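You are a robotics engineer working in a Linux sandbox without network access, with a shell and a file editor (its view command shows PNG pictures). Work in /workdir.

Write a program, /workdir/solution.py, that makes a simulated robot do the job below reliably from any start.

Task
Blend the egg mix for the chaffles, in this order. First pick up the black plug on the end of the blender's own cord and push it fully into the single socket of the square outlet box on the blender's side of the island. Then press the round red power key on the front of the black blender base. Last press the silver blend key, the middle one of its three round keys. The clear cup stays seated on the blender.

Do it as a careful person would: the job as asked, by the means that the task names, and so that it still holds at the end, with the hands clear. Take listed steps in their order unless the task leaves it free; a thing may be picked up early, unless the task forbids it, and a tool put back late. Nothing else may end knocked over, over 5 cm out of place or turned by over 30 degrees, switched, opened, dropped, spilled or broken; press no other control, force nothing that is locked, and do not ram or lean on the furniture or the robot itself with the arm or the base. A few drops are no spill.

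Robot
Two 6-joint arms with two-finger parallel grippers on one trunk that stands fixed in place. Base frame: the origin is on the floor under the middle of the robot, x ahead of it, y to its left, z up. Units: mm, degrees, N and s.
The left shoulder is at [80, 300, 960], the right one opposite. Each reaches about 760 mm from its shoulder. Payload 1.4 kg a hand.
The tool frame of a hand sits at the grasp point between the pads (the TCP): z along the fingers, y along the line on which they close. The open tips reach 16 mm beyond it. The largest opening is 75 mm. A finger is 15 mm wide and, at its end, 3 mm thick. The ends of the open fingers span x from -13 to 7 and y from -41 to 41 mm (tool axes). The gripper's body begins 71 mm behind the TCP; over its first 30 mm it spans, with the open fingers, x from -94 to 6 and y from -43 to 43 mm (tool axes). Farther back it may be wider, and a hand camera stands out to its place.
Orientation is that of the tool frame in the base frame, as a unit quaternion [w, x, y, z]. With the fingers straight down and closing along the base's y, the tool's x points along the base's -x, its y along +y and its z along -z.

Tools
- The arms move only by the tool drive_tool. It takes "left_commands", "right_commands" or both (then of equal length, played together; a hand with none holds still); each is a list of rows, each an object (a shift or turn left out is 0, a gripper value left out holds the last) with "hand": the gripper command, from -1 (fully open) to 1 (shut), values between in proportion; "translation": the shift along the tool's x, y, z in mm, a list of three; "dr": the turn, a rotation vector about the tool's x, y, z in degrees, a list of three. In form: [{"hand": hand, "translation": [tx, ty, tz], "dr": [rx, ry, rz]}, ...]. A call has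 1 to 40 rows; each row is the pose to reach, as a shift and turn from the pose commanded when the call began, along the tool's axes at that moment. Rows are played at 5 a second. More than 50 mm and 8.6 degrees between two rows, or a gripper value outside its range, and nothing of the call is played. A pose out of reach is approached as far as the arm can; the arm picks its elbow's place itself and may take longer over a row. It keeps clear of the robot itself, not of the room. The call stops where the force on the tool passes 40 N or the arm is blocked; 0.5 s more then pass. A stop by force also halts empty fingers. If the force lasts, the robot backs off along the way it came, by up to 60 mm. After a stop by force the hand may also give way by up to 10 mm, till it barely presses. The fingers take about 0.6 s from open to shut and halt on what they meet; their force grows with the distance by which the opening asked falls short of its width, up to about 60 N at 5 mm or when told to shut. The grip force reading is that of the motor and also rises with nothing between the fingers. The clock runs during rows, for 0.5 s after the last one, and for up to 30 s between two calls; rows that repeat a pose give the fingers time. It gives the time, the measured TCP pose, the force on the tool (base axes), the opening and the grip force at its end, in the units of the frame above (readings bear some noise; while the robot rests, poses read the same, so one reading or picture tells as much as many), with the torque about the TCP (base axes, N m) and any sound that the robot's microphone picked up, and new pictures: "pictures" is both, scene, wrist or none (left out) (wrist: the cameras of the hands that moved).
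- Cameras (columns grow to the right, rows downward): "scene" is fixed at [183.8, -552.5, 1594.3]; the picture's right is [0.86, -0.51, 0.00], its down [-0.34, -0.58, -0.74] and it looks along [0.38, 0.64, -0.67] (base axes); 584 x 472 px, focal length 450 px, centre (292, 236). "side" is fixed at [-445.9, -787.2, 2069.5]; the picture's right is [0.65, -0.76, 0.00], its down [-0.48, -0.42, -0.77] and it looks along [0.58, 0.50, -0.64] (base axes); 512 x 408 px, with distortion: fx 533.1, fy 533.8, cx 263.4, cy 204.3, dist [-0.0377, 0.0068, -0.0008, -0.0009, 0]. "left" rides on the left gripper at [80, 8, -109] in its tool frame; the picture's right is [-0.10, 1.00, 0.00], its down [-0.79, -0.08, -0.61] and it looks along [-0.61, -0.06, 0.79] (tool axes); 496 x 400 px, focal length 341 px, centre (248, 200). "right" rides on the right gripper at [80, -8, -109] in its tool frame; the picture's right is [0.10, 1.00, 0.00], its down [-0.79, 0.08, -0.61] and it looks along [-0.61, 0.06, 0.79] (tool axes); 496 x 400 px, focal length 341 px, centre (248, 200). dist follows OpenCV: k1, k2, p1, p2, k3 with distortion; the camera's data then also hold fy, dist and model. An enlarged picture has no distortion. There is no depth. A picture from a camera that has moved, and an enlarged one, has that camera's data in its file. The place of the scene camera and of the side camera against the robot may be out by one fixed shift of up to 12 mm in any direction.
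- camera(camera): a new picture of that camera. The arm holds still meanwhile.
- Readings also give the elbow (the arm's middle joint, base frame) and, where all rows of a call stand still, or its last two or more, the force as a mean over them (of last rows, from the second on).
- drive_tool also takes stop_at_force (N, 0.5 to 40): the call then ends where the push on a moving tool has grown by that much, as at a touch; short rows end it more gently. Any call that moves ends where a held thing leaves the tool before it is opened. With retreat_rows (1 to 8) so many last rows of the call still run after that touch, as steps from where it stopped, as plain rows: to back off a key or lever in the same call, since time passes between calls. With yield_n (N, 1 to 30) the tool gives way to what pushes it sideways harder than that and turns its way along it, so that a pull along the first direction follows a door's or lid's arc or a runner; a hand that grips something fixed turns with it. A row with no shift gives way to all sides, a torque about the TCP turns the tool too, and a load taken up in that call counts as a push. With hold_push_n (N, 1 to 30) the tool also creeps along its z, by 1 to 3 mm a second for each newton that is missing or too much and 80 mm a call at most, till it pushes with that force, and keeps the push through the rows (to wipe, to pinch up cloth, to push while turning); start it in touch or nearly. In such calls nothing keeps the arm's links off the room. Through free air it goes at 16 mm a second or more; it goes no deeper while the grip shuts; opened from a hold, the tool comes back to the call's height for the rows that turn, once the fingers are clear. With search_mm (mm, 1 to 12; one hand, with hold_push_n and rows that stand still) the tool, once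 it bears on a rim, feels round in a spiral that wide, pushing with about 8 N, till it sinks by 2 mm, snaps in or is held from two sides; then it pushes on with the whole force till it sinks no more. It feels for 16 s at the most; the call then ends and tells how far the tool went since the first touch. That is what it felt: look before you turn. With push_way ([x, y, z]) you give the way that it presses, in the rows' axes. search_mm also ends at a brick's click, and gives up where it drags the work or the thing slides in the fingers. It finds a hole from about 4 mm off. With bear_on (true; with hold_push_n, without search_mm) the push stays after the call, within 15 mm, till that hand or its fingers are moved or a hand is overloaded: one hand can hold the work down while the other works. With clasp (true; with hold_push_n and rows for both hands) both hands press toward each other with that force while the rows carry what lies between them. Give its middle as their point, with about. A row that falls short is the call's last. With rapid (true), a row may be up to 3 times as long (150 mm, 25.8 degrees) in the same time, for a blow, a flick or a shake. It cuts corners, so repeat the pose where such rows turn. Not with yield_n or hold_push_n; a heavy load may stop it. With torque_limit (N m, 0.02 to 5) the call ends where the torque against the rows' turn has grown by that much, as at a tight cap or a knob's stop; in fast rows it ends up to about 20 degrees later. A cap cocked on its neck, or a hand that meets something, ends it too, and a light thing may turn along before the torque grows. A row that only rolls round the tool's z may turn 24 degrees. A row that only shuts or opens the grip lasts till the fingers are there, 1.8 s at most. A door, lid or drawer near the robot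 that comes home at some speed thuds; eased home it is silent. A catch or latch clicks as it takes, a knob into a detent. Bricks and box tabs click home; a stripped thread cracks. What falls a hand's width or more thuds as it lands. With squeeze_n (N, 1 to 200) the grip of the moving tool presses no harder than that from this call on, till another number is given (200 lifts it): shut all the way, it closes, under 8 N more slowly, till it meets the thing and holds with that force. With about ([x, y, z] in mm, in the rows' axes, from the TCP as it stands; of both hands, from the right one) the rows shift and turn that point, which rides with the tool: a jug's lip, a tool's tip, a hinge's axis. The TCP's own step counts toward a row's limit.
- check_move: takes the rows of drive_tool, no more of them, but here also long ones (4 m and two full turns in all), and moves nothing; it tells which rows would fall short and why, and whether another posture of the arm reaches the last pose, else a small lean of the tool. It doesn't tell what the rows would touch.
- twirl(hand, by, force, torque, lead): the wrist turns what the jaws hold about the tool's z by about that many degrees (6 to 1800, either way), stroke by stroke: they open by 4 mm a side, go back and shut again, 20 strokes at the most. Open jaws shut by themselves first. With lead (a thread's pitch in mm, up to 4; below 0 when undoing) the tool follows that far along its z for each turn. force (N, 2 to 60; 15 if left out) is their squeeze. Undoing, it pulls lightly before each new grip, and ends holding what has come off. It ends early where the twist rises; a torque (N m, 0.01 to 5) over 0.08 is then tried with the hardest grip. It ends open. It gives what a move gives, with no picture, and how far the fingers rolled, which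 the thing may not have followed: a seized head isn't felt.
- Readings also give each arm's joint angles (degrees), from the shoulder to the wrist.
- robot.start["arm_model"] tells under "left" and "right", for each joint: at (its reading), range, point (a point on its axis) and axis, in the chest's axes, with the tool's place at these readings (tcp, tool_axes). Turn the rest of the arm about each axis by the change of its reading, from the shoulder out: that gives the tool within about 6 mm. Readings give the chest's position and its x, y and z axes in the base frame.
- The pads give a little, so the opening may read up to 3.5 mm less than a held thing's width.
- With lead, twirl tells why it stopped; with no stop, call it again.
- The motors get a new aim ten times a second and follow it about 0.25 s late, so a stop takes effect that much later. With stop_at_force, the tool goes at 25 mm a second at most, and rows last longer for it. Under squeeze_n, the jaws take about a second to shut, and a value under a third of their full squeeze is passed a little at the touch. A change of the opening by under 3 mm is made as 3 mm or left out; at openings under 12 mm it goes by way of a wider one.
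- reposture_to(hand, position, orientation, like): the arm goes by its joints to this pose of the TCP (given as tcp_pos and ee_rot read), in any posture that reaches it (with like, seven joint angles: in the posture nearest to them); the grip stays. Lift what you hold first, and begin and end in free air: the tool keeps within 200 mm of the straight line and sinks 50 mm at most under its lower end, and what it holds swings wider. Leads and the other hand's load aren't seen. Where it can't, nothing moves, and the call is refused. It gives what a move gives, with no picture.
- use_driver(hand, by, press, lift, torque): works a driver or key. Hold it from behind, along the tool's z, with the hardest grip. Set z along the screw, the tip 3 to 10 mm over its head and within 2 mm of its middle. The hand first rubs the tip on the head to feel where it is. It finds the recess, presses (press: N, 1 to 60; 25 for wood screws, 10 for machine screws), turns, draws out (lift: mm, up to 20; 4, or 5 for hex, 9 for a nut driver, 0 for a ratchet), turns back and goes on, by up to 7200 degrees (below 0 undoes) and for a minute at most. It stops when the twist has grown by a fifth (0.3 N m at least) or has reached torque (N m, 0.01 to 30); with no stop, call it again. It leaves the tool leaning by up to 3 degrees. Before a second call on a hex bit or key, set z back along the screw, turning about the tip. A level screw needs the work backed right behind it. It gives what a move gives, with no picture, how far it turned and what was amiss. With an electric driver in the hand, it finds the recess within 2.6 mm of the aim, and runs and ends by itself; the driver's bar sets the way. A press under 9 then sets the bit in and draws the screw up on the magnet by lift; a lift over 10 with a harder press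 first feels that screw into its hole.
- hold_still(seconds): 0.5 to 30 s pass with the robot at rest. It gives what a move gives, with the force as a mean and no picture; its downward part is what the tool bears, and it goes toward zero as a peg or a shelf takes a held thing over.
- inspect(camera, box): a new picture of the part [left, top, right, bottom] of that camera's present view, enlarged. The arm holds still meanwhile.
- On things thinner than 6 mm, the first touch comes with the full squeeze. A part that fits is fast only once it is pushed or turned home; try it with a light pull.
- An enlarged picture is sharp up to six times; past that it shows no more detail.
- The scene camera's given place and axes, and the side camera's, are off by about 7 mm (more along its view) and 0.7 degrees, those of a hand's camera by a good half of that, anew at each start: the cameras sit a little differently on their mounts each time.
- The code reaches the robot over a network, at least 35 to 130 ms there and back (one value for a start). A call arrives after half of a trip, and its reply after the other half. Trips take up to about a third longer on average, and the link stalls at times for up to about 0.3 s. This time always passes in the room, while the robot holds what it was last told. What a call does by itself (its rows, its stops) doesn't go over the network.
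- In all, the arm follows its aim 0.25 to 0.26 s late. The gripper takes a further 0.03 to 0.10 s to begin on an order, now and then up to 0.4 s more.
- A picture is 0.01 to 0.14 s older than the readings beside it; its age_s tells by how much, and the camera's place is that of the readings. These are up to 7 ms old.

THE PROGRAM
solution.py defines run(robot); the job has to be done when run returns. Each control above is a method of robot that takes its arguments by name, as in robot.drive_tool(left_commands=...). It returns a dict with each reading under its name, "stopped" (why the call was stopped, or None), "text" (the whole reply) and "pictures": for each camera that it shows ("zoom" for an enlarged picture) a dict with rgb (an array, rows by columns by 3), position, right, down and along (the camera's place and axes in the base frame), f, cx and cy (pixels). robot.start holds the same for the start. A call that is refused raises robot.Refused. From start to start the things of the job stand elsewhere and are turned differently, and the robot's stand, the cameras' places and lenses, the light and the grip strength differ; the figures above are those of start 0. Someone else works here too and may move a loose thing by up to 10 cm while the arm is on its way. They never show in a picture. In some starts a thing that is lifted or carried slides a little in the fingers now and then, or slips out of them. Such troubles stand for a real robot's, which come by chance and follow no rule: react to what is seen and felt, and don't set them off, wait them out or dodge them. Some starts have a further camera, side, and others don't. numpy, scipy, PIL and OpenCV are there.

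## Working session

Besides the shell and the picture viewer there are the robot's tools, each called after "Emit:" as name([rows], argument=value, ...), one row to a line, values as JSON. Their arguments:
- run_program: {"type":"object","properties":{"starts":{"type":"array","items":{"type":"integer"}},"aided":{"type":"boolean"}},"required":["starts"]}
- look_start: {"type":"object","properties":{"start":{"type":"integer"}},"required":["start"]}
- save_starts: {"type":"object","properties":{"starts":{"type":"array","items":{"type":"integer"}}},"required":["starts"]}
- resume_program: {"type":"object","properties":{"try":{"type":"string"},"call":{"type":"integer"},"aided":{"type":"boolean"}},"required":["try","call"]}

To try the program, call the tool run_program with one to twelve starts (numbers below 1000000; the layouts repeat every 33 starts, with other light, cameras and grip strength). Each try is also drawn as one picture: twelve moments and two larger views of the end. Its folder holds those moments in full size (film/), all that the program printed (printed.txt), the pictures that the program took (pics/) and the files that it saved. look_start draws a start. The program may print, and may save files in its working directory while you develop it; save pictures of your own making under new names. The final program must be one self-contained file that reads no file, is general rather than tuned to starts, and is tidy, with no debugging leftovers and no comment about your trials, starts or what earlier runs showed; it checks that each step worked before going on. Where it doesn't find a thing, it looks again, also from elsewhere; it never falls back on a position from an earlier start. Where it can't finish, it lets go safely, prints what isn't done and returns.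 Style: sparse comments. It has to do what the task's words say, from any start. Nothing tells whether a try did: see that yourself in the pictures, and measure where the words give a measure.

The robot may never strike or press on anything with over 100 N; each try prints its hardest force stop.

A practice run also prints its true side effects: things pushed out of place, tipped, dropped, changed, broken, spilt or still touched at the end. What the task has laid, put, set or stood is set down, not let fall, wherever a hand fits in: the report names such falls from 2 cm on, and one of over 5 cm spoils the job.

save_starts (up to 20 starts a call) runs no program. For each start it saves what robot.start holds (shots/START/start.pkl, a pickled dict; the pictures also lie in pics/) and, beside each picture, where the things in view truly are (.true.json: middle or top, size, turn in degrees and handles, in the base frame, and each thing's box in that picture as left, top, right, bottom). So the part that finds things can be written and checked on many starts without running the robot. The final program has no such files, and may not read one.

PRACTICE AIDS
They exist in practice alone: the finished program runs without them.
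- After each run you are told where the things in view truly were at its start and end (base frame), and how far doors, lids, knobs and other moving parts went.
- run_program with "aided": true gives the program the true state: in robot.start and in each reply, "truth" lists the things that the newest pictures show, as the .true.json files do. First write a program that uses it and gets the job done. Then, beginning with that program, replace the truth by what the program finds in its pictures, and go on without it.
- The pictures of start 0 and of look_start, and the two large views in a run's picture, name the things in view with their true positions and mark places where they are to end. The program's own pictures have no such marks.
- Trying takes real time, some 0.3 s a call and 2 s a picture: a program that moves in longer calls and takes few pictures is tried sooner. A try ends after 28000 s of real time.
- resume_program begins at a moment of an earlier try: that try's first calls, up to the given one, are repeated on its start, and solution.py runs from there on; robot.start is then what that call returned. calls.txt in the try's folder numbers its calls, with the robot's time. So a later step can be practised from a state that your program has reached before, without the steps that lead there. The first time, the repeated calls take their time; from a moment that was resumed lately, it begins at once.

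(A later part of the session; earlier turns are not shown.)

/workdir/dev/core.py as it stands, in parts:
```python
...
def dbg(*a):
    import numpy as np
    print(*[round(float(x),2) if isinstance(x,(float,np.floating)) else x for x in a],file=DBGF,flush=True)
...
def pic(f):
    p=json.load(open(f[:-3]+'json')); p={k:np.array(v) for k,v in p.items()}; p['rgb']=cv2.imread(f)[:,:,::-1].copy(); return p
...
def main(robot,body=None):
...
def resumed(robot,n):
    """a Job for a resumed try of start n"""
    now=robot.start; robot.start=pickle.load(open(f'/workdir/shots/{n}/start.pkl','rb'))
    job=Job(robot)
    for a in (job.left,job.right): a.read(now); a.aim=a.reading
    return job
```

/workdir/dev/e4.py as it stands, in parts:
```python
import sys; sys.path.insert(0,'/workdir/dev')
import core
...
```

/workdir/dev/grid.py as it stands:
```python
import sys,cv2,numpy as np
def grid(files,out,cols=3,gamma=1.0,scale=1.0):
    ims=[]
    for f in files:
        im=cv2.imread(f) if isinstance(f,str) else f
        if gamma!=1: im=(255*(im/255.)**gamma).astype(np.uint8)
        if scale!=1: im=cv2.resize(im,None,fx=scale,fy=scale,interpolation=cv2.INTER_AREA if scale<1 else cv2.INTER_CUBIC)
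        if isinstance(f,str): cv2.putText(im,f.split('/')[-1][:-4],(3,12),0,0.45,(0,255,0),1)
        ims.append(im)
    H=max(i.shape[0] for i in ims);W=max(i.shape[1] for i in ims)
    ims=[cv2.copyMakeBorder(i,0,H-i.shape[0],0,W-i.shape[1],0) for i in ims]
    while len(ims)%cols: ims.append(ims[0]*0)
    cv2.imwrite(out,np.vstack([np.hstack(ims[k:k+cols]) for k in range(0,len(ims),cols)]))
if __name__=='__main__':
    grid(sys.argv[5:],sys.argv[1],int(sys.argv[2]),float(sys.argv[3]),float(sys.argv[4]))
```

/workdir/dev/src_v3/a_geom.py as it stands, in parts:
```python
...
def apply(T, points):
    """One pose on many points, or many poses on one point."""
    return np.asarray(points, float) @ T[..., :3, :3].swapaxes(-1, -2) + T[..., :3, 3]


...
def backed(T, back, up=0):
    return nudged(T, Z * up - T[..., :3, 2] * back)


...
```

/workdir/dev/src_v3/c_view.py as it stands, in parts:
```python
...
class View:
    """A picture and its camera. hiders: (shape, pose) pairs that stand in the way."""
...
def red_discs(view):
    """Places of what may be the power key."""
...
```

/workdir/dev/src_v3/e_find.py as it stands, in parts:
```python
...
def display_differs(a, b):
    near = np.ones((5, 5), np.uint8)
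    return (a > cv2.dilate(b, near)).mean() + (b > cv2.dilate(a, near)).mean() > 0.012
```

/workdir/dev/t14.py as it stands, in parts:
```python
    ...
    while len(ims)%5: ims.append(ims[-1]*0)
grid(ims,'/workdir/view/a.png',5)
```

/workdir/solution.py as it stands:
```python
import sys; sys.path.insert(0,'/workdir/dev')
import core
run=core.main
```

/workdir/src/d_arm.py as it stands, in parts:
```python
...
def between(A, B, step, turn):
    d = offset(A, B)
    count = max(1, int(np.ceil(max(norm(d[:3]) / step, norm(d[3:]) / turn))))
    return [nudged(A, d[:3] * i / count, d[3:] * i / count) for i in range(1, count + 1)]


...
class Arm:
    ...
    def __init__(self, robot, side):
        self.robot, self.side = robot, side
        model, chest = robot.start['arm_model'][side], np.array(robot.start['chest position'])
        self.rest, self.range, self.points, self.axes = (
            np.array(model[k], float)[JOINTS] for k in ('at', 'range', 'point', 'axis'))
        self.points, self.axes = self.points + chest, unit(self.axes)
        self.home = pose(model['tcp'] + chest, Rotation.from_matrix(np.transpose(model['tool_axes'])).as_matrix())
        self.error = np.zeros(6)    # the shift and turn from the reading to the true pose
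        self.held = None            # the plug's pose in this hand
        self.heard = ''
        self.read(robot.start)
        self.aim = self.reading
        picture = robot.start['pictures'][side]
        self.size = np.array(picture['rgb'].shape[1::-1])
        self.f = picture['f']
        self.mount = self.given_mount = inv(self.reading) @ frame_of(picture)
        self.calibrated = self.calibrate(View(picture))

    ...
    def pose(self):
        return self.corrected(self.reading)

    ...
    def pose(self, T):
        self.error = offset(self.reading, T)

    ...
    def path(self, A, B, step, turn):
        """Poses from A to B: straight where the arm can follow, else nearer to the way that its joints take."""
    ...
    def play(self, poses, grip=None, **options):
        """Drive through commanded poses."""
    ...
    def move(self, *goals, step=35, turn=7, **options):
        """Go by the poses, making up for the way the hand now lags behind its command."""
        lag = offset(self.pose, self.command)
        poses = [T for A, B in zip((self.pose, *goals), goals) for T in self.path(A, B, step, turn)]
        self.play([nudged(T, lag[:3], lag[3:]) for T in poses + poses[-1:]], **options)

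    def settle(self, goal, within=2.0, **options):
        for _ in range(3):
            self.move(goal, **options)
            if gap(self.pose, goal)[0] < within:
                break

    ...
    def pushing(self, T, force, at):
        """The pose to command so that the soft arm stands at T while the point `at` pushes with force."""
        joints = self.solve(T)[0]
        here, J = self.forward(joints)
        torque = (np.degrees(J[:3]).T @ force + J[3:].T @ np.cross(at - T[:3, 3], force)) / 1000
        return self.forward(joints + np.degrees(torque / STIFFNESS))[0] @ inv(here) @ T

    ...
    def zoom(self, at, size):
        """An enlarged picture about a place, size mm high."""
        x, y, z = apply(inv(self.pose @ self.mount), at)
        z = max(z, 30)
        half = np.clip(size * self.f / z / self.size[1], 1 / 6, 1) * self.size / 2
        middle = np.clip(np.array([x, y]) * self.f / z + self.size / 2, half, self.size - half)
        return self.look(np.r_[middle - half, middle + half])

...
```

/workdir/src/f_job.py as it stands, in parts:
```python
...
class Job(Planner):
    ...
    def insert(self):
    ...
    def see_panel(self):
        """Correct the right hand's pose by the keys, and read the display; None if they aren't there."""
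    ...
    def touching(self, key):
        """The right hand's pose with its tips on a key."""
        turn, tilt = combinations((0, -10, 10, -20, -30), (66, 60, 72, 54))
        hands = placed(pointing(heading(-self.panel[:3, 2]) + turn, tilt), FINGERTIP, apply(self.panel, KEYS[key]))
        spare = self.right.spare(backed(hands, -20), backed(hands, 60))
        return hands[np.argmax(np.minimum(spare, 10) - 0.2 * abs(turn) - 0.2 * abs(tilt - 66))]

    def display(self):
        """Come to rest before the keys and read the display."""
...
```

Emit:
run_program(starts=[1,4,8,9,23,31,12,13,17,18,28,20], aided=true)

```text
start 1: the program ran to its end; ended at 137 s after 107 calls; force stops 0; side effects: none; picture: runs/027_start1/film.png
truly, at the start (base frame, mm): blender plug middle [625.0, 89.0, 947.0], turned -90.0 degrees; socket middle [589.0, 313.0, 948.0], turned 135.0 degrees; power key middle [620.0, -86.0, 1016.0], slid to -0.0 (shut 0.0, open 2.0); blend key middle [647.0, -110.0, 1016.0], slid to -0.0 (shut 0.0, open 2.0); blender cord middle [667.0, 132.0, 937.0]; measuring jug middle [712.0, 387.0, 986.0], turned 135.0 degrees; pulse key middle [674.0, -134.0, 1016.0], slid to -0.0 (shut 0.0, open 2.0); blender base middle [704.0, -38.0, 1020.0], turned 139.0 degrees
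truly, at the end (base frame, mm): blender plug middle [589.0, 313.0, 974.0], turned 135.0 degrees; socket middle [589.0, 313.0, 948.0], turned 135.0 degrees; power key middle [620.0, -86.0, 1016.0], slid to -0.0 (shut 0.0, open 2.0); blend key middle [647.0, -110.0, 1016.0], slid to -0.0 (shut 0.0, open 2.0); blender cord middle [676.0, 184.0, 953.0]; pulse key middle [674.0, -134.0, 1016.0], slid to -0.0 (shut 0.0, open 2.0); measuring jug middle [712.0, 387.0, 986.0], turned 135.0 degrees; blender base middle [704.0, -38.0, 1020.0], turned 139.0 degrees; blender lid middle [721.0, -25.0, 1107.0], turned 139.0 degrees
truly, parts that move: power key slides from 0 (shut) to 2 (open) mm: -0 at the start, -0 to -0 on the way, -0 at the end; blend key slides from 0 (shut) to 2 (open) mm: -0 at the start, -0 to -0 on the way, -0 at the end; pulse key slides from 0 (shut) to 2 (open) mm: -0 at the start, -0 to -0 on the way, -0 at the end

start 4: the program ran to its end; ended at 155 s after 118 calls; force stops 0; side effects: none; picture: runs/027_start4/film.png
truly, at the start (base frame, mm): blender plug middle [606.0, 109.0, 947.0], turned -68.0 degrees; socket middle [589.0, 313.0, 948.0], turned 135.0 degrees; power key middle [620.0, -86.0, 1016.0], slid to -0.0 (shut 0.0, open 2.0); blend key middle [647.0, -110.0, 1016.0], slid to -0.0 (shut 0.0, open 2.0); blender cord middle [653.0, 143.0, 937.0]; measuring jug middle [712.0, 387.0, 986.0], turned 135.0 degrees; pulse key middle [674.0, -134.0, 1016.0], slid to -0.0 (shut 0.0, open 2.0); blender base middle [704.0, -38.0, 1020.0], turned 139.0 degrees
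truly, at the end (base frame, mm): blender plug middle [589.0, 313.0, 974.0], turned 135.0 degrees; socket middle [589.0, 313.0, 948.0], turned 135.0 degrees; power key middle [620.0, -86.0, 1016.0], slid to -0.0 (shut 0.0, open 2.0); blend key middle [647.0, -110.0, 1016.0], slid to -0.0 (shut 0.0, open 2.0); blender cord middle [679.0, 181.0, 954.0]; pulse key middle [674.0, -134.0, 1016.0], slid to -0.0 (shut 0.0, open 2.0); measuring jug middle [712.0, 387.0, 986.0], turned 135.0 degrees; blender base middle [704.0, -38.0, 1020.0], turned 139.0 degrees; blender lid middle [721.0, -25.0, 1107.0], turned 139.0 degrees
truly, parts that move: power key slides from 0 (shut) to 2 (open) mm: -0 at the start, -0 to -0 on the way, -0 at the end; blend key slides from 0 (shut) to 2 (open) mm: -0 at the start, -0 to -0 on the way, -0 at the end; pulse key slides from 0 (shut) to 2 (open) mm: -0 at the start, -0 to -0 on the way, -0 at the end

start 8: the program ran to its end; ended at 190 s after 156 calls; force stops 0; side effects: none; picture: runs/027_start8/film.png
truly, at the start (base frame, mm): blender plug middle [559.0, 64.0, 947.0], turned -104.0 degrees; socket middle [589.0, 313.0, 948.0], turned 135.0 degrees; power key middle [620.0, -86.0, 1016.0], slid to -0.0 (shut 0.0, open 2.0); blend key middle [647.0, -110.0, 1016.0], slid to -0.0 (shut 0.0, open 2.0); blender cord middle [630.0, 126.0, 937.0]; measuring jug middle [712.0, 387.0, 986.0], turned 135.0 degrees; pulse key middle [674.0, -134.0, 1016.0], slid to -0.0 (shut 0.0, open 2.0); blender base middle [704.0, -38.0, 1020.0], turned 139.0 degrees
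truly, at the end (base frame, mm): blender plug middle [589.0, 313.0, 974.0], turned 135.0 degrees; socket middle [589.0, 313.0, 948.0], turned 135.0 degrees; power key middle [620.0, -86.0, 1016.0], slid to -0.0 (shut 0.0, open 2.0); blend key middle [647.0, -110.0, 1016.0], slid to -0.0 (shut 0.0, open 2.0); pulse key middle [674.0, -134.0, 1016.0], slid to -0.0 (shut 0.0, open 2.0); blender cord middle [671.0, 181.0, 946.0]; measuring jug middle [712.0, 387.0, 986.0], turned 135.0 degrees; blender lid middle [721.0, -25.0, 1107.0], turned 139.0 degrees; blender base middle [704.0, -38.0, 1020.0], turned 139.0 degrees; blender cup middle [721.0, -25.0, 1195.0], turned 139.0 degrees
truly, parts that move: power key slides from 0 (shut) to 2 (open) mm: -0 at the start, -0 to -0 on the way, -0 at the end; blend key slides from 0 (shut) to 2 (open) mm: -0 at the start, -0 to -0 on the way, -0 at the end; pulse key slides from 0 (shut) to 2 (open) mm: -0 at the start, -0 to -0 on the way, -0 at the end

start 9: the program ran to its end; ended at 157 s after 129 calls; force stops 0; side effects: none; picture: runs/027_start9/film.png
truly, at the start (base frame, mm): blender plug middle [655.0, 96.0, 948.0], turned -114.0 degrees; socket middle [589.0, 313.0, 948.0], turned 135.0 degrees; power key middle [620.0, -86.0, 1016.0], slid to -0.0 (shut 0.0, open 2.0); blend key middle [647.0, -110.0, 1016.0], slid to -0.0 (shut 0.0, open 2.0); measuring jug middle [712.0, 387.0, 986.0], turned 135.0 degrees; blender cord middle [691.0, 126.0, 937.0]; pulse key middle [674.0, -134.0, 1016.0], slid to -0.0 (shut 0.0, open 2.0); blender base middle [704.0, -38.0, 1020.0], turned 139.0 degrees
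truly, at the end (base frame, mm): blender plug middle [589.0, 313.0, 974.0], turned 135.0 degrees; socket middle [589.0, 313.0, 948.0], turned 135.0 degrees; power key middle [620.0, -86.0, 1016.0], slid to -0.0 (shut 0.0, open 2.0); blend key middle [647.0, -110.0, 1016.0], slid to -0.0 (shut 0.0, open 2.0); pulse key middle [674.0, -134.0, 1016.0], slid to -0.0 (shut 0.0, open 2.0); blender cord middle [674.0, 190.0, 951.0]; measuring jug middle [712.0, 387.0, 986.0], turned 135.0 degrees; blender base middle [704.0, -38.0, 1020.0], turned 139.0 degrees; blender lid middle [721.0, -25.0, 1107.0], turned 139.0 degrees; blender cup middle [721.0, -25.0, 1195.0], turned 139.0 degrees
truly, parts that move: power key slides from 0 (shut) to 2 (open) mm: -0 at the start, -0 to -0 on the way, -0 at the end; blend key slides from 0 (shut) to 2 (open) mm: -0 at the start, -0 to -0 on the way, -0 at the end; pulse key slides from 0 (shut) to 2 (open) mm: -0 at the start, -0 to -0 on the way, -0 at the end

start 23: the program ran to its end; ended at 181 s after 142 calls; force stops 0; side effects: none; picture: runs/027_start23/film.png
truly, at the start (base frame, mm): blender plug middle [550.0, 10.0, 947.0], turned -120.0 degrees; socket middle [589.0, 313.0, 948.0], turned 135.0 degrees; power key middle [620.0, -86.0, 1016.0], slid to -0.0 (shut 0.0, open 2.0); blend key middle [647.0, -110.0, 1016.0], slid to -0.0 (shut 0.0, open 2.0); blender cord middle [609.0, 104.0, 935.0]; measuring jug middle [712.0, 387.0, 986.0], turned 135.0 degrees; pulse key middle [674.0, -134.0, 1016.0], slid to -0.0 (shut 0.0, open 2.0); blender base middle [704.0, -38.0, 1020.0], turned 139.0 degrees
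truly, at the end (base frame, mm): blender plug middle [589.0, 314.0, 974.0], turned 135.0 degrees; socket middle [589.0, 313.0, 948.0], turned 135.0 degrees; power key middle [620.0, -86.0, 1016.0], slid to -0.0 (shut 0.0, open 2.0); blend key middle [647.0, -110.0, 1016.0], slid to -0.0 (shut 0.0, open 2.0); blender cord middle [667.0, 179.0, 944.0]; pulse key middle [674.0, -134.0, 1016.0], slid to -0.0 (shut 0.0, open 2.0); measuring jug middle [712.0, 387.0, 986.0], turned 135.0 degrees; blender base middle [704.0, -38.0, 1020.0], turned 139.0 degrees; blender lid middle [721.0, -25.0, 1107.0], turned 139.0 degrees
truly, parts that move: power key slides from 0 (shut) to 2 (open) mm: -0 at the start, -0 to -0 on the way, -0 at the end; blend key slides from 0 (shut) to 2 (open) mm: -0 at the start, -0 to -0 on the way, -0 at the end; pulse key slides from 0 (shut) to 2 (open) mm: -0 at the start, -0 to -0 on the way, -0 at the end

start 31: the program ran to its end; ended at 91 s after 76 calls; force stops 1, the hardest at 40 N; side effects: none; picture: runs/027_start31/film.png
truly, at the start (base frame, mm): blender plug middle [600.0, 103.0, 947.0], turned -131.0 degrees; socket middle [589.0, 313.0, 948.0], turned 135.0 degrees; power key middle [620.0, -86.0, 1016.0], slid to -0.0 (shut 0.0, open 2.0); blend key middle [647.0, -110.0, 1016.0], slid to -0.0 (shut 0.0, open 2.0); blender cord middle [671.0, 127.0, 937.0]; measuring jug middle [712.0, 387.0, 986.0], turned 135.0 degrees; pulse key middle [674.0, -134.0, 1016.0], slid to -0.0 (shut 0.0, open 2.0); blender base middle [704.0, -38.0, 1020.0], turned 139.0 degrees
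truly, at the end (base frame, mm): blender plug middle [589.0, 313.0, 974.0], turned 135.0 degrees; socket middle [589.0, 313.0, 948.0], turned 135.0 degrees; power key middle [620.0, -86.0, 1016.0], slid to -0.0 (shut 0.0, open 2.0); blend key middle [647.0, -110.0, 1016.0], slid to -0.0 (shut 0.0, open 2.0); pulse key middle [674.0, -134.0, 1016.0], slid to -0.0 (shut 0.0, open 2.0); blender cord middle [669.0, 188.0, 945.0]; measuring jug middle [712.0, 387.0, 986.0], turned 135.0 degrees; blender base middle [704.0, -38.0, 1020.0], turned 139.0 degrees; blender lid middle [721.0, -25.0, 1107.0], turned 139.0 degrees; blender cup middle [721.0, -25.0, 1195.0], turned 139.0 degrees
truly, parts that move: power key slides from 0 (shut) to 2 (open) mm: -0 at the start, -0 to -0 on the way, -0 at the end; blend key slides from 0 (shut) to 2 (open) mm: -0 at the start, -0 to -0 on the way, -0 at the end; pulse key slides from 0 (shut) to 2 (open) mm: -0 at the start, -0 to -0 on the way, -0 at the end

start 12: the program ran to its end; ended at 170 s after 122 calls; force stops 0; side effects: none; picture: runs/027_start12/film.png
truly, at the start (base frame, mm): blender plug middle [539.0, 109.0, 947.0], turned -48.0 degrees; socket middle [554.0, 349.0, 948.0], turned 135.0 degrees; power key middle [585.0, -51.0, 1016.0], slid to -0.0 (shut 0.0, open 2.0); blend key middle [612.0, -75.0, 1016.0], slid to -0.0 (shut 0.0, open 2.0); blender cord middle [570.0, 173.0, 936.0]; pulse key middle [639.0, -98.0, 1016.0], slid to -0.0 (shut 0.0, open 2.0); measuring jug middle [677.0, 422.0, 986.0], turned 135.0 degrees; blender base middle [669.0, -3.0, 1020.0], turned 139.0 degrees
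truly, at the end (base frame, mm): blender plug middle [554.0, 349.0, 974.0], turned 135.0 degrees; socket middle [554.0, 349.0, 948.0], turned 135.0 degrees; power key middle [585.0, -51.0, 1016.0], slid to -0.0 (shut 0.0, open 2.0); blend key middle [612.0, -75.0, 1016.0], slid to -0.0 (shut 0.0, open 2.0); blender cord middle [639.0, 220.0, 948.0]; pulse key middle [639.0, -98.0, 1016.0], slid to -0.0 (shut 0.0, open 2.0); measuring jug middle [677.0, 422.0, 986.0], turned 135.0 degrees; blender lid middle [686.0, 10.0, 1107.0], turned 139.0 degrees; blender cup middle [686.0, 10.0, 1195.0], turned 139.0 degrees; blender base middle [669.0, -3.0, 1020.0], turned 139.0 degrees
truly, parts that move: power key slides from 0 (shut) to 2 (open) mm: -0 at the start, -0 to -0 on the way, -0 at the end; blend key slides from 0 (shut) to 2 (open) mm: -0 at the start, -0 to -0 on the way, -0 at the end; pulse key slides from 0 (shut) to 2 (open) mm: -0 at the start, -0 to -0 on the way, -0 at the end

start 13: the program ran to its end; ended at 318 s after 231 calls; force stops 0; side effects: none; picture: runs/027_start13/film.png
truly, at the start (base frame, mm): blender plug middle [669.0, 80.0, 947.0], turned -31.0 degrees; socket middle [660.0, 313.0, 948.0], turned 135.0 degrees; power key middle [691.0, -86.0, 1016.0], slid to -0.0 (shut 0.0, open 2.0); blend key middle [718.0, -110.0, 1016.0], slid to -0.0 (shut 0.0, open 2.0); blender cord middle [685.0, 137.0, 936.0]; pulse key middle [745.0, -134.0, 1016.0], slid to -0.0 (shut 0.0, open 2.0); measuring jug middle [783.0, 387.0, 986.0], turned 135.0 degrees
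truly, at the end (base frame, mm): blender plug middle [660.0, 314.0, 974.0], turned 135.0 degrees; socket middle [660.0, 313.0, 948.0], turned 135.0 degrees; power key middle [691.0, -86.0, 1016.0], slid to -0.0 (shut 0.0, open 2.0); blend key middle [718.0, -110.0, 1016.0], slid to -0.0 (shut 0.0, open 2.0); pulse key middle [745.0, -134.0, 1016.0], slid to -0.0 (shut 0.0, open 2.0); blender cord middle [743.0, 189.0, 946.0]; measuring jug middle [783.0, 387.0, 986.0], turned 135.0 degrees
truly, parts that move: power key slides from 0 (shut) to 2 (open) mm: -0 at the start, -0 to -0 on the way, -0 at the end; blend key slides from 0 (shut) to 2 (open) mm: -0 at the start, -0 to -0 on the way, -0 at the end; pulse key slides from 0 (shut) to 2 (open) mm: -0 at the start, -0 to -0 on the way, -0 at the end

start 17: the program ran to its end; ended at 210 s after 177 calls; force stops 0; side effects: none; picture: runs/027_start17/film.png
truly, at the start (base frame, mm): blender plug middle [640.0, 163.0, 928.0], turned 53.0 degrees; socket middle [624.0, 349.0, 948.0], turned 135.0 degrees; power key middle [655.0, -51.0, 1016.0], slid to -0.0 (shut 0.0, open 2.0); blend key middle [682.0, -75.0, 1016.0], slid to -0.0 (shut 0.0, open 2.0); blender cord middle [688.0, 162.0, 931.0]; measuring jug middle [747.0, 422.0, 986.0], turned 135.0 degrees; pulse key middle [710.0, -98.0, 1016.0], slid to -0.0 (shut 0.0, open 2.0)
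truly, at the end (base frame, mm): blender plug middle [624.0, 349.0, 974.0], turned 135.0 degrees; socket middle [624.0, 349.0, 948.0], turned 135.0 degrees; power key middle [655.0, -51.0, 1016.0], slid to -0.0 (shut 0.0, open 2.0); blend key middle [682.0, -75.0, 1016.0], slid to -0.0 (shut 0.0, open 2.0); blender cord middle [621.0, 253.0, 957.0]; pulse key middle [710.0, -98.0, 1016.0], slid to -0.0 (shut 0.0, open 2.0); measuring jug middle [747.0, 422.0, 986.0], turned 135.0 degrees
truly, parts that move: power key slides from 0 (shut) to 2 (open) mm: -0 at the start, -0 to -0 on the way, -0 at the end; blend key slides from 0 (shut) to 2 (open) mm: -0 at the start, -0 to -0 on the way, -0 at the end; pulse key slides from 0 (shut) to 2 (open) mm: -0 at the start, -0 to -0 on the way, -0 at the end
Not done: the blender did not answer its blend key

start 18: the program ran to its end; ended at 167 s after 136 calls; force stops 0; side effects: none; picture: runs/027_start18/film.png
truly, at the start (base frame, mm): blender plug middle [540.0, -25.0, 929.0], turned 129.0 degrees; socket middle [624.0, 278.0, 948.0], turned 135.0 degrees; power key middle [655.0, -122.0, 1016.0], slid to -0.0 (shut 0.0, open 2.0); blend key middle [682.0, -145.0, 1016.0], slid to -0.0 (shut 0.0, open 2.0); blender cord middle [583.0, 52.0, 879.0]; pulse key middle [710.0, -169.0, 1016.0], slid to -0.0 (shut 0.0, open 2.0); measuring jug middle [747.0, 351.0, 986.0], turned 135.0 degrees; blender base middle [740.0, -74.0, 1020.0], turned 139.0 degrees
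truly, at the end (base frame, mm): blender plug middle [624.0, 278.0, 974.0], turned 135.0 degrees; socket middle [624.0, 278.0, 948.0], turned 135.0 degrees; power key middle [655.0, -122.0, 1016.0], slid to -0.0 (shut 0.0, open 2.0); blend key middle [682.0, -145.0, 1016.0], slid to -0.0 (shut 0.0, open 2.0); pulse key middle [710.0, -169.0, 1016.0], slid to -0.0 (shut 0.0, open 2.0); blender cord middle [707.0, 154.0, 948.0]; measuring jug middle [747.0, 351.0, 986.0], turned 135.0 degrees; blender lid middle [756.0, -60.0, 1107.0], turned 139.0 degrees; blender base middle [740.0, -74.0, 1020.0], turned 139.0 degrees
truly, parts that move: power key slides from 0 (shut) to 2 (open) mm: -0 at the start, -0 to -0 on the way, -0 at the end; blend key slides from 0 (shut) to 2 (open) mm: -0 at the start, -0 to -0 on the way, -0 at the end; pulse key slides from 0 (shut) to 2 (open) mm: -0 at the start, -0 to -0 on the way, -0 at the end

start 28: the program ran to its end; ended at 147 s after 107 calls; force stops 0; side effects: none; picture: runs/027_start28/film.png
truly, at the start (base frame, mm): blender plug middle [569.0, 7.0, 930.0], turned -109.0 degrees; socket middle [660.0, 313.0, 948.0], turned 135.0 degrees; power key middle [691.0, -86.0, 1016.0], slid to -0.0 (shut 0.0, open 2.0); blend key middle [718.0, -110.0, 1016.0], slid to -0.0 (shut 0.0, open 2.0); blender cord middle [631.0, 98.0, 890.0]; pulse key middle [745.0, -134.0, 1016.0], slid to -0.0 (shut 0.0, open 2.0); measuring jug middle [783.0, 387.0, 986.0], turned 135.0 degrees
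truly, at the end (base frame, mm): blender plug middle [660.0, 313.0, 974.0], turned 135.0 degrees; socket middle [660.0, 313.0, 948.0], turned 135.0 degrees; power key middle [691.0, -86.0, 1016.0], slid to -0.0 (shut 0.0, open 2.0); blend key middle [718.0, -110.0, 1016.0], slid to -0.0 (shut 0.0, open 2.0); blender cord middle [740.0, 190.0, 947.0]; pulse key middle [745.0, -134.0, 1016.0], slid to -0.0 (shut 0.0, open 2.0); measuring jug middle [783.0, 387.0, 986.0], turned 135.0 degrees
truly, parts that move: power key slides from 0 (shut) to 2 (open) mm: -0 at the start, -0 to -0 on the way, -0 at the end; blend key slides from 0 (shut) to 2 (open) mm: -0 at the start, -0 to -0 on the way, -0 at the end; pulse key slides from 0 (shut) to 2 (open) mm: -0 at the start, -0 to -0 on the way, -0 at the end

start 20: the program ran to its end; ended at 267 s after 210 calls; force stops 0; side effects: none; picture: runs/027_start20/film.png
truly, at the start (base frame, mm): blender plug middle [612.0, 57.0, 947.0], turned 9.0 degrees; socket middle [624.0, 278.0, 948.0], turned 135.0 degrees; power key middle [655.0, -122.0, 1016.0], slid to -0.0 (shut 0.0, open 2.0); blend key middle [682.0, -145.0, 1016.0], slid to -0.0 (shut 0.0, open 2.0); blender cord middle [614.0, 101.0, 929.0]; pulse key middle [710.0, -169.0, 1016.0], slid to -0.0 (shut 0.0, open 2.0); measuring jug middle [747.0, 351.0, 986.0], turned 135.0 degrees; blender base middle [740.0, -74.0, 1020.0], turned 139.0 degrees
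truly, at the end (base frame, mm): blender plug middle [624.0, 278.0, 974.0], turned 135.0 degrees; socket middle [624.0, 278.0, 948.0], turned 135.0 degrees; power key middle [655.0, -122.0, 1016.0], slid to -0.0 (shut 0.0, open 2.0); blend key middle [682.0, -145.0, 1016.0], slid to -0.0 (shut 0.0, open 2.0); pulse key middle [710.0, -169.0, 1016.0], slid to -0.0 (shut 0.0, open 2.0); blender cord middle [705.0, 154.0, 945.0]; measuring jug middle [747.0, 351.0, 986.0], turned 135.0 degrees; blender lid middle [756.0, -60.0, 1107.0], turned 139.0 degrees; blender base middle [740.0, -74.0, 1020.0], turned 139.0 degrees; blender cup middle [756.0, -60.0, 1195.0], turned 139.0 degrees
truly, parts that move: power key slides from 0 (shut) to 2 (open) mm: -0 at the start, -0 to -0 on the way, -0 at the end; blend key slides from 0 (shut) to 2 (open) mm: -0 at the start, -0 to -0 on the way, -0 at the end; pulse key slides from 0 (shut) to 2 (open) mm: -0 at the start, -0 to -0 on the way, -0 at the end
```

```bash
cd /workdir; for s in 1 4 8 9 23 31 12 13 17 18 28 20; do echo "== $s: $(grep -E 'MISSED|pushed|press|STOP|SHORT|give|take' runs/027_start$s/dbg.txt | sed -E 's/^[0-9]+s +//; s/ \[.*//; s/ in row.*//; s/the plug //' | tr '\n' ';' | sed 's/  */ /g')"; done; grep -E "panel|press" runs/027_start17/dbg.txt | cut -c1-140; tail -1 runs/027_start17/dbg.txt
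```

```text
== 1:  give L; take L;pushed 29 snap 0.11;press 6 click;press 6 click;
== 4:  give L; take L;pushed 29 snap 0.0;press 6 click;press 6 click;
== 8:  give L; take L;SHORT left;SHORT left;pushed 29 snap 0.11;press 6 click;press 6 ;press 8 click;
== 9:  give L; take L;pushed 29 snap -0.02;press 6 click;press 6 ;
== 23:  give L; take L;MISSED gives way before the fingers; take L;pushed 29 2.67;pushed 32 snap 0.18;press 6 click;press 6 click;
== 31: STOP left stopped;pushed 29 snap -1.55;SHORT left;press 6 click;press 6 click;
== 12:  give L; take L;pushed 29 1.82;pushed 32 snap 0.21;press 6 click;press 6 click;press 8 click;
== 13:  give L; take L; give L; take L;SHORT left;STOP left stopped;pushed 29 nan;SHORT left;SHORT left;MISSED slipped out of the fingers;SHORT left;SHORT left;SHORT left;SHORT left;SHORT left;SHORT left;SHORT left;SHORT left;STOP left stopped;pushed 29 snap 0.22;SHORT left;press 6 click;press 6 ;
== 17:  give L; take L;SHORT left;SHORT left;SHORT left;SHORT left;SHORT left;STOP left stopped;pushed 29 6.75;STOP left stopped;pushed 32 snap -0.58;press 6 click;press 6 ;press 8 click;press 11 click;press 15 click, click;
== 18:  give L; take L;STOP left stopped;pushed 29 snap 0.08;SHORT left;press 6 click;press 6 click;press 8 click;press 11 click, click, click;
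== 28:  give L; take L;SHORT left;STOP left stopped;pushed 29 snap -0.16;press 6 click, click;press 6 click;
== 20:  give L;MISSED went out of sight; give L;MISSED went out of sight; give L;SHORT right;MISSED is held out of reach;SHORT right; give L; take L; give L; take L;STOP left stopped;pushed 29 snap 0.19;press 6 click;press 6 ;press 8 click, click;
panel 0.97 [ 682.7  -81.9 1010.2] [  1.3   4.  -45.1]
panel 0.98 [ 683.5  -83.  1016. ] [ -0.4   1.2 -44.8]
143s  panel 0.96 [-5.4  5.  -3.1  1.   0.7  1.4] [-31.4  10.8  75.8] 
145s  panel 0.94 [-2.   0.5  0.5  0.1  0.1  0.7] [-37.4  -6.5  25.8] 
146s  panel 0.93 [-0.6  0.9 -0.1  0.   0.  -0. ] [-35.2   1.3   9.4] 
148s  press 6 click [-0.0, -0.0, -0.0]
149s  panel 0.96 [ 3.5 -6.3 -0.1 -0.2  0.1 -0.8] [-42.4  -0.4  70.8] 
149s  panel 0.96 [ 0.   0.1  0.1 -0.   0.   0. ] [-42.5  -0.8  70.7] 
152s  panel 0.92 [ 0.5  3.5 -0.1  0.  -0.1  0.1] [-0.8  7.5 39.8] 
155s  panel 0.94 [-2.   4.2 -0.1  0.5 -0.3  0.9] [ 4.2  2.4 10.1] 
158s  panel 0.93 [-0.3 -0.8  1.  -0.1  0.   0.1] [-0.5  0.4  7.8] 
160s  press 6  [-0.0, -0.0, -0.0]
162s  panel 0.96 [ 0.7 -5.3 -1.  -0.5  0.5 -0.5] [-39.5   1.9  69.8] 
163s  panel 0.91 [ 1.2  0.9 -0.6  0.  -0.1 -0.3] [-3.8  9.9 37.3] 
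166s  panel 0.93 [-1.7  3.9  0.3  0.5 -0.4  0.7] [ 4.4 -0.2  9. ] 
169s  panel 0.93 [ 0.  -0.   0.6  0.   0.   0.2] [0.4 4.8 9. ] 
173s  panel 0.93 [ 0.  -1.4 -0.8 -0.3  0.2 -0.5] [-1.6  9.8 12.4] 
178s  press 8 click [-0.0, -0.0, -0.0]
179s  panel 0.96 [ 1.  -4.1 -0.1 -0.3  0.2 -0.3] [-37.7   2.1  74.4] 
181s  panel 0.92 [ 1.   1.  -0.3  0.  -0.1 -0.3] [-4.4  9.5 37.1] 
184s  panel 0.94 [-1.4  2.2 -0.3  0.5 -0.3  0.7] [2.3 2.5 8.7] 
187s  panel 0.92 [-0.1 -1.2  1.2 -0.3  0.1 -0.4] [-1.  -1.7  6.2] 
188s  panel 0.93 [ 0.3 -0.1 -0.   0.2 -0.1  0.4] [-0.7  0.1  8.4] 
191s  press 11 click [-0.0, -0.0, -0.0]
192s  panel 0.96 [-0.2 -2.7 -1.2 -0.5  0.4 -0.3] [-38.3   0.1  73.1] 
194s  panel 0.92 [ 1.   0.8 -0.5 -0.1 -0.1 -0.5] [-4.4  8.3 38. ] 
197s  panel 0.94 [-1.   2.1  0.5  0.7 -0.4  0.8] [2.4 2.1 8.6] 
199s  panel 0.92 [-0.1 -0.4  1.2 -0.1  0.1  0.1] [-1.1 -0.5  6.9] 
200s  panel 0.93 [ 0.4 -0.7 -0.4 -0.  -0.1 -0.1] [-1.   2.2  9.8] 
203s  press 15 click, click [-0.0, -0.0, -0.0]
204s  panel 0.96 [-0.3 -2.4 -1.7 -0.5  0.5 -0.2] [-37.4   0.4  71.8] 
cpu 31.48 real 831.46 heard [(130.9, 'snap'), (148.4, 'click'), (178.1, 'click'), (191.2, 'click'), (203.0, 'click, click')]
```

```bash
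cd /workdir; for s in 9 13 12 18 20 28 8; do tail -1 runs/027_start$s/dbg.txt | cut -c1-250; grep -E "press" runs/027_start$s/dbg.txt | cut -c1-30 | tr '\n' ';'; echo; done; ls runs/027_start17/pics | tail -30 | tr '\n' ' '; cat dev/rec.py; tail -50 runs/027_start17/calls.txt | tr '\n' ';'
```

```text
cpu 25.01 real 647.31 heard [(126.2, 'snap'), (144.9, 'click')]
145s  press 6 click [-0.0, -0.;153s  press 6  [-0.0, -0.0, -0;
cpu 53.13 real 1128.97 heard [(279.5, 'snap'), (298.7, 'click')]
299s  press 6 click [-0.0, -0.;314s  press 6  [-0.0, -0.0, -0;
cpu 23.16 real 641.09 heard [(129.3, 'snap'), (151.2, 'click'), (159.2, 'click'), (166.0, 'click')]
151s  press 6 click [-0.0, -0.;159s  press 6 click [-0.0, -0.;166s  press 8 click [-0.0, -0.;
cpu 28.91 real 615.22 heard [(121.6, 'snap'), (140.2, 'click'), (147.1, 'click'), (154.4, 'click'), (162.8, 'click, click, click')]
140s  press 6 click [-0.0, -0.;147s  press 6 click [-0.0, -0.;154s  press 8 click [-0.0, -0.;163s  press 11 click, click, c;
cpu 44.61 real 1138.46 heard [(224.3, 'snap'), (242.7, 'click'), (263.0, 'click, click')]
243s  press 6 click [-0.0, -0.;256s  press 6  [-0.0, -0.0, -0;263s  press 8 click, click [-0;
cpu 25.89 real 535.76 heard [(116.1, 'snap'), (135.2, 'click, click'), (142.7, 'click')]
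135s  press 6 click, click [-0;143s  press 6 click [-0.0, -0.;
cpu 26.35 real 796.73 heard [(145.9, 'snap'), (165.1, 'click'), (186.1, 'click')]
165s  press 6 click [-0.0, -0.;179s  press 6  [-0.0, -0.0, -0;186s  press 8 click [-0.0, -0.;
151_zoom.json 151_zoom.png 155_zoom.json 155_zoom.png 159_zoom.json 159_zoom.png 164_zoom.json 164_zoom.png 170_zoom.json 170_zoom.png 172_zoom.json 172_zoom.png 177_zoom.json 177_zoom.png 181_zoom.json 181_zoom.png 183_zoom.json 183_zoom.png 187_zoom.json 187_zoom.png 189_zoom.json 189_zoom.png 193_zoom.json 193_zoom.png 196_zoom.json 196_zoom.png 198_zoom.json 198_zoom.png 202_zoom.json 202_zoom.png import pickle
class Rec:
    """wraps robot; logs calls"""
    def __init__(s,r):
        s.r=r; s.start=dict(r.start); s.log=[]; s.Refused=r.Refused; s.truth={}; s.clock=0; s.heard=[]
        if 'arm_model' not in s.start:
            st=pickle.load(open('/workdir/shots/0/start.pkl','rb'))
            s.start['arm_model']=st['arm_model']
        s.note(s.start)
    def note(s,r):
        for t in r.get('truth',[]) or []: s.truth[t['name']]=t
        s.clock=r.get('clock',s.clock)
        if r.get('heard'): s.heard.append((s.clock,r['heard']))
    def __getattr__(s,n):
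        f=getattr(s.r,n)
        def g(**k):
            r=f(**k); s.note(r); return r
        return g
128 164.2 s drive_tool;129 165.2 s drive_tool;130 166.2 s drive_tool;131 166.3 s inspect;132 167.4 s drive_tool;133 168.4 s drive_tool;134 169.4 s drive_tool;135 169.5 s inspect;136 170.6 s drive_tool;137 171.6 s drive_tool;138 172.6 s drive_tool;139 172.6 s inspect;140 173.7 s drive_tool;141 174.7 s drive_tool;142 175.7 s drive_tool;143 178.1 s drive_tool;144 179.3 s drive_tool;145 179.4 s inspect;146 180.7 s drive_tool;147 180.8 s inspect;148 181.9 s drive_tool;149 182.8 s drive_tool;150 183.8 s drive_tool;151 183.9 s inspect;152 185.1 s drive_tool;153 186.1 s drive_tool;154 187.1 s drive_tool;155 187.2 s inspect;156 188.5 s drive_tool;157 188.5 s inspect;158 191.2 s drive_tool;159 192.4 s drive_tool;160 192.5 s inspect;161 193.8 s drive_tool;162 193.9 s inspect;163 194.9 s drive_tool;164 195.9 s drive_tool;165 196.9 s drive_tool;166 197.0 s inspect;167 198.1 s drive_tool;168 199.1 s drive_tool;169 199.2 s inspect;170 200.3 s drive_tool;171 200.3 s inspect;172 203.0 s drive_tool;173 204.2 s drive_tool;174 204.3 s inspect;175 205.9 s drive_tool;176 207.7 s drive_tool;177 209.9 s drive_tool;
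```

```bash
cd /workdir; cat > dev/keys.py <<'EOF'
# keys.py RUN start... : rectified panel of each late zoom
import sys; sys.path.insert(0,'/workdir/dev')
from core import *
from grid import grid
import glob,re
rows=[]
for n in sys.argv[2:]:
    d=f'/workdir/runs/{sys.argv[1]}_start{n}'
    L=[l for l in open(d+'/dbg.txt') if re.match(r'\d+s.* (panel|press) ',l)]
    P=[l for l in L if ' panel ' in l]; F=sorted(glob.glob(d+'/pics/*zoom.png'))[-len(P):]
    ims=[]; i=0; tag=''; last=None
    for l in L:
        if ' press ' in l: tag=l.split('press')[1].split('[')[0]; continue
        f=F[i]; i+=1
        dist=float(l.split('[')[-1].strip(' ]\n').split()[2])
        if dist<60 and i<len(P) and not ' press ' in L[L.index(l)+1]: continue
        v=View(pic(f)); c=red_discs(v)
        im=v.rgb[::-1,::-1,::-1].copy(); im=cv2.resize(im,None,fx=.36,fy=.36,interpolation=cv2.INTER_AREA)
        cv2.putText(im,f'{n} {l.split()[0]} {tag}',(2,12),0,.42,(0,255,255),1); tag=''; ims.append(im)
    rows+=(ims+[ims[0]*0]*12)[:12]
grid(rows,'/workdir/view/a.png',12)
EOF
cd dev; python keys.py 027 17 9 13 12 18 20 28
```

```text
(no output)
```

View /workdir/view/a.png

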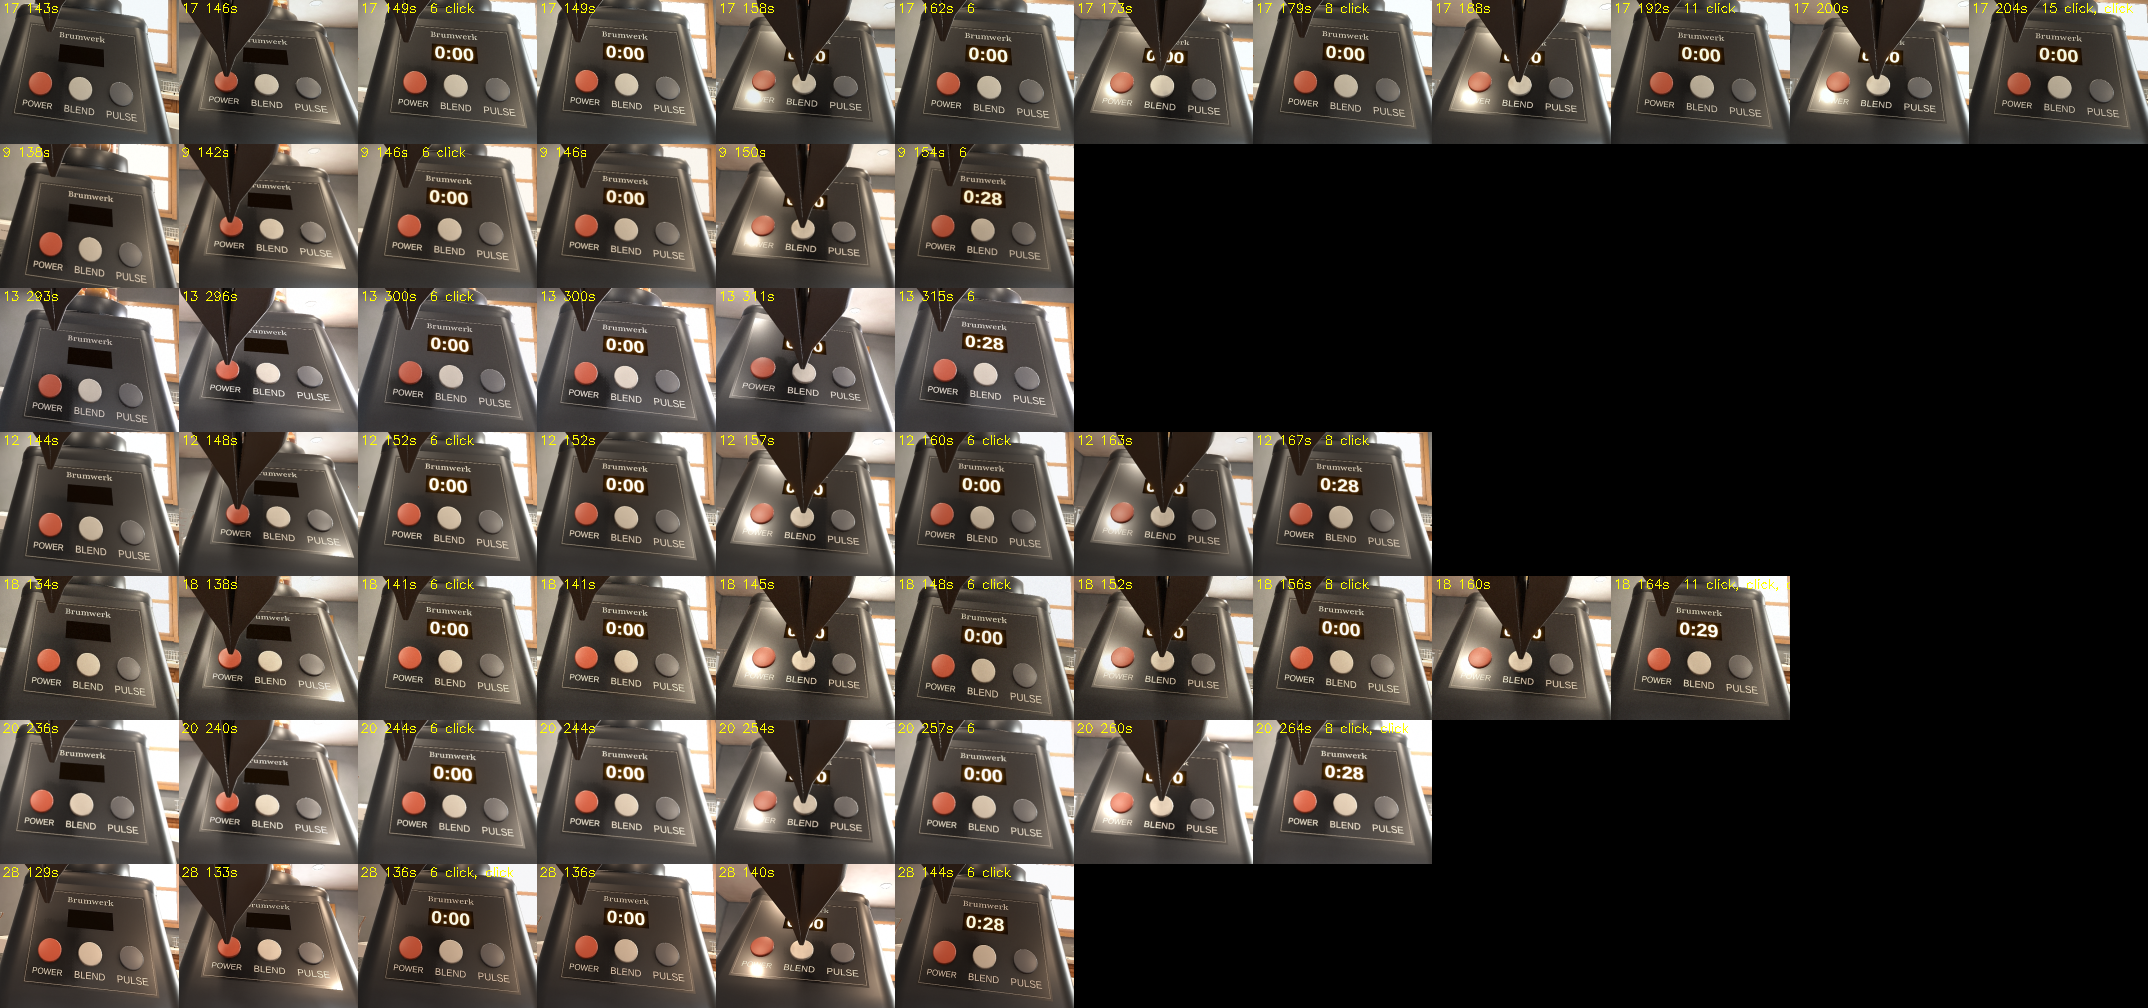

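```bash
cd /workdir; cat dev/e5.py; grep -n "14[0-9]\.[0-9] s" runs/027_start17/calls.txt | tr '\n' ';'; grep -n "1[34][0-9]\.[0-9] s" runs/027_start18/calls.txt | tr '\n' ';'; grep -l "bounce\|toggle" dev/*.py; grep -n "heard" dev/e[1-4].py | head
```

```text
from e4 import *
def body(robot):
    job=setup(robot,13,90); left=job.left
    job.go_look(job.right,job.seat[:3,3]+[0,-30,60],62,22,400)
    snap(job,'start')
    seated = job.seat @ inv(left.held)
    halfway = nudged(seated, apply(job.blender, CORD_EXIT) / 2 - job.seat[:3, 3] / 2)
    for tag,T in (('up',left.raised(left.pose, WORKTOP + 215)),('half',left.raised(halfway, WORKTOP + 225)),('over',left.raised(seated, WORKTOP + 180)),('70',nudged(seated, Z * 70)),('38',nudged(seated, Z * 38))):
        dbg(T[:3,3],desc(T)); left.move(T,step=30); snap(job,tag)
def run(robot): core.main(robot,body)
100:100 140.4 s drive_tool;101:101 140.5 s camera;102:102 140.6 s inspect;103:103 142.8 s drive_tool;104:104 142.9 s inspect;105:105 144.7 s drive_tool;106:106 144.8 s inspect;107:107 145.8 s drive_tool;108:108 145.9 s inspect;109:109 148.4 s drive_tool;110:110 149.4 s drive_tool;111:111 149.5 s inspect;97:97 131.8 s drive_tool;98:98 131.8 s camera;99:99 131.9 s inspect;100:100 134.2 s drive_tool;101:101 134.2 s inspect;102:102 135.6 s drive_tool;103:103 135.6 s inspect;104:104 136.6 s drive_tool;105:105 137.6 s drive_tool;106:106 137.7 s inspect;107:107 140.2 s drive_tool;108:108 141.1 s drive_tool;109:109 141.2 s inspect;110:110 141.3 s inspect;111:111 142.6 s drive_tool;112:112 142.7 s inspect;113:113 143.7 s drive_tool;114:114 144.7 s drive_tool;115:115 144.7 s inspect;116:116 147.1 s drive_tool;117:117 148.3 s drive_tool;118:118 148.4 s inspect;119:119 149.7 s drive_tool;120:120 149.7 s inspect;dev/solution_v1.py
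dev/e2.py:7:    r=arm.play([backed(arm.aim,45),backed(arm.aim,80)]); core.dbg('first',r.get('heard'))
dev/e2.py:17:        if style=='one': H.append(arm.play(ins+push+[push[-1],backed(start,20),backed(start,50)]).get('heard'))
dev/e2.py:19:            H.append(arm.play(ins+push).get('heard'))
dev/e2.py:21:            H.append(arm.play([backed(start,20),backed(start,50)] if style!='slow' else between(push[-1],backed(start,20),4,5)).get('heard'))
```

```bash
cd /workdir; cat dev/e4.py | head -20; cat > dev/e6.py <<'EOF'
import sys; sys.path.insert(0,'/workdir/dev')
import core
from core import *
def body(robot):
    job=resumed(robot,17); arm=job.right
    s=np.array([624,349.]); job.socket=pose([*s,959],rot(Z*-45)); job.blender=pose([s[0]+115,s[1]-352,914],rot(Z*-41))
    job.panel=pose([681,-77,1017],rot(Z*-45)@PANEL_SLOPE)
    idle=job.display(); state=False
    def profile(name,start,bottom,P):
        out=[backed(start,15),backed(start,50)]
        if name=='a': return between(start,bottom,4,5)+[P(2),P(4),P(6),P(6)]+out,{}
        if name=='b': return between(start,bottom,4,5)+[P(3),P(7),P(10),P(10)]+out,{}
        if name=='c': return [P(7),P(7),backed(start,30),backed(start,50)],{}
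        if name=='d': return [P(11),P(11),backed(start,20),backed(start,50)],{}
        if name=='e': return [P(10),backed(start,20),backed(start,50)],{}
        if name=='f': return between(start,bottom,4,5)+[P(f) for f in np.linspace(1,9,9)]+[P(9)]*3+out,{}
    for k in range(7):
      for name in 'abcdef':
        touch=job.touching('blend'); arm.move(backed(touch,30),grip=SHUT)
        if k==0: job.see_panel()
        arm.settle(backed(touch,10)); job.see_panel()
        off=apply(inv(job.panel)@arm.pose,FINGERTIP)
        start,way=arm.command,touch[:3,2]
        bottom=backed(start,(arm.pose-touch)[:3,3]@way-2)
        rows,opt=profile(name,start,bottom,lambda f:arm.pushing(bottom,way*f,apply(touch,FINGERTIP)))
        arm.heard=''; arm.play(rows,**opt); h=arm.heard
        now=display_differs(idle,job.display())
        core.dbg('TAP',name,'was',int(state),'OK' if now!=state else 'no',off,repr(h),robot.clock); state=now
def run(robot): core.main(robot,body)
EOF
echo "import sys; sys.path.insert(0,'/workdir/dev')
from e6 import run" > solution.py
```

```text
import sys; sys.path.insert(0,'/workdir/dev')
import core
from core import *
from grid import grid
IMS=[]
def setup(robot,n,az):
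    job=resumed(robot,n)
    T={t['name']:t for t in json.load(open(f'/workdir/shots/{n}/pics/000_scene.true.json'))} if 0 else None
    robot.camera(camera='scene'); T=robot.truth
    job.socket=pose([*T['socket']['centre'][:2],959],rot(Z*-45))
    job.panel=pose([*T['blend key']['handles'][0][:2],1017],rot(Z*-41)@PANEL_SLOPE)
    job.blender=pose([*job.panel[:2,3],WORKTOP],rot(Z*-41))@pose(Y*BASE_BEHIND_KEYS)
    if az is not None:
        job.left.held=inv(placed(pointing(az,58),PAD,WAIST)); job.check_hold(job.left)
    return job
def snap(job,tag,at=None):
    at=job.socket[:3,3]+[10,-50,40] if at is None else at
    v=View(job.robot.start['pictures']['scene']); u=v.project(at); h=v.size*.17
    a=job.robot.inspect(camera='scene',box=[int(x) for x in np.r_[u-h,u+h]])['pictures']['zoom']['rgb']
    b=job.right.look().rgb[::-1,::-1]
```

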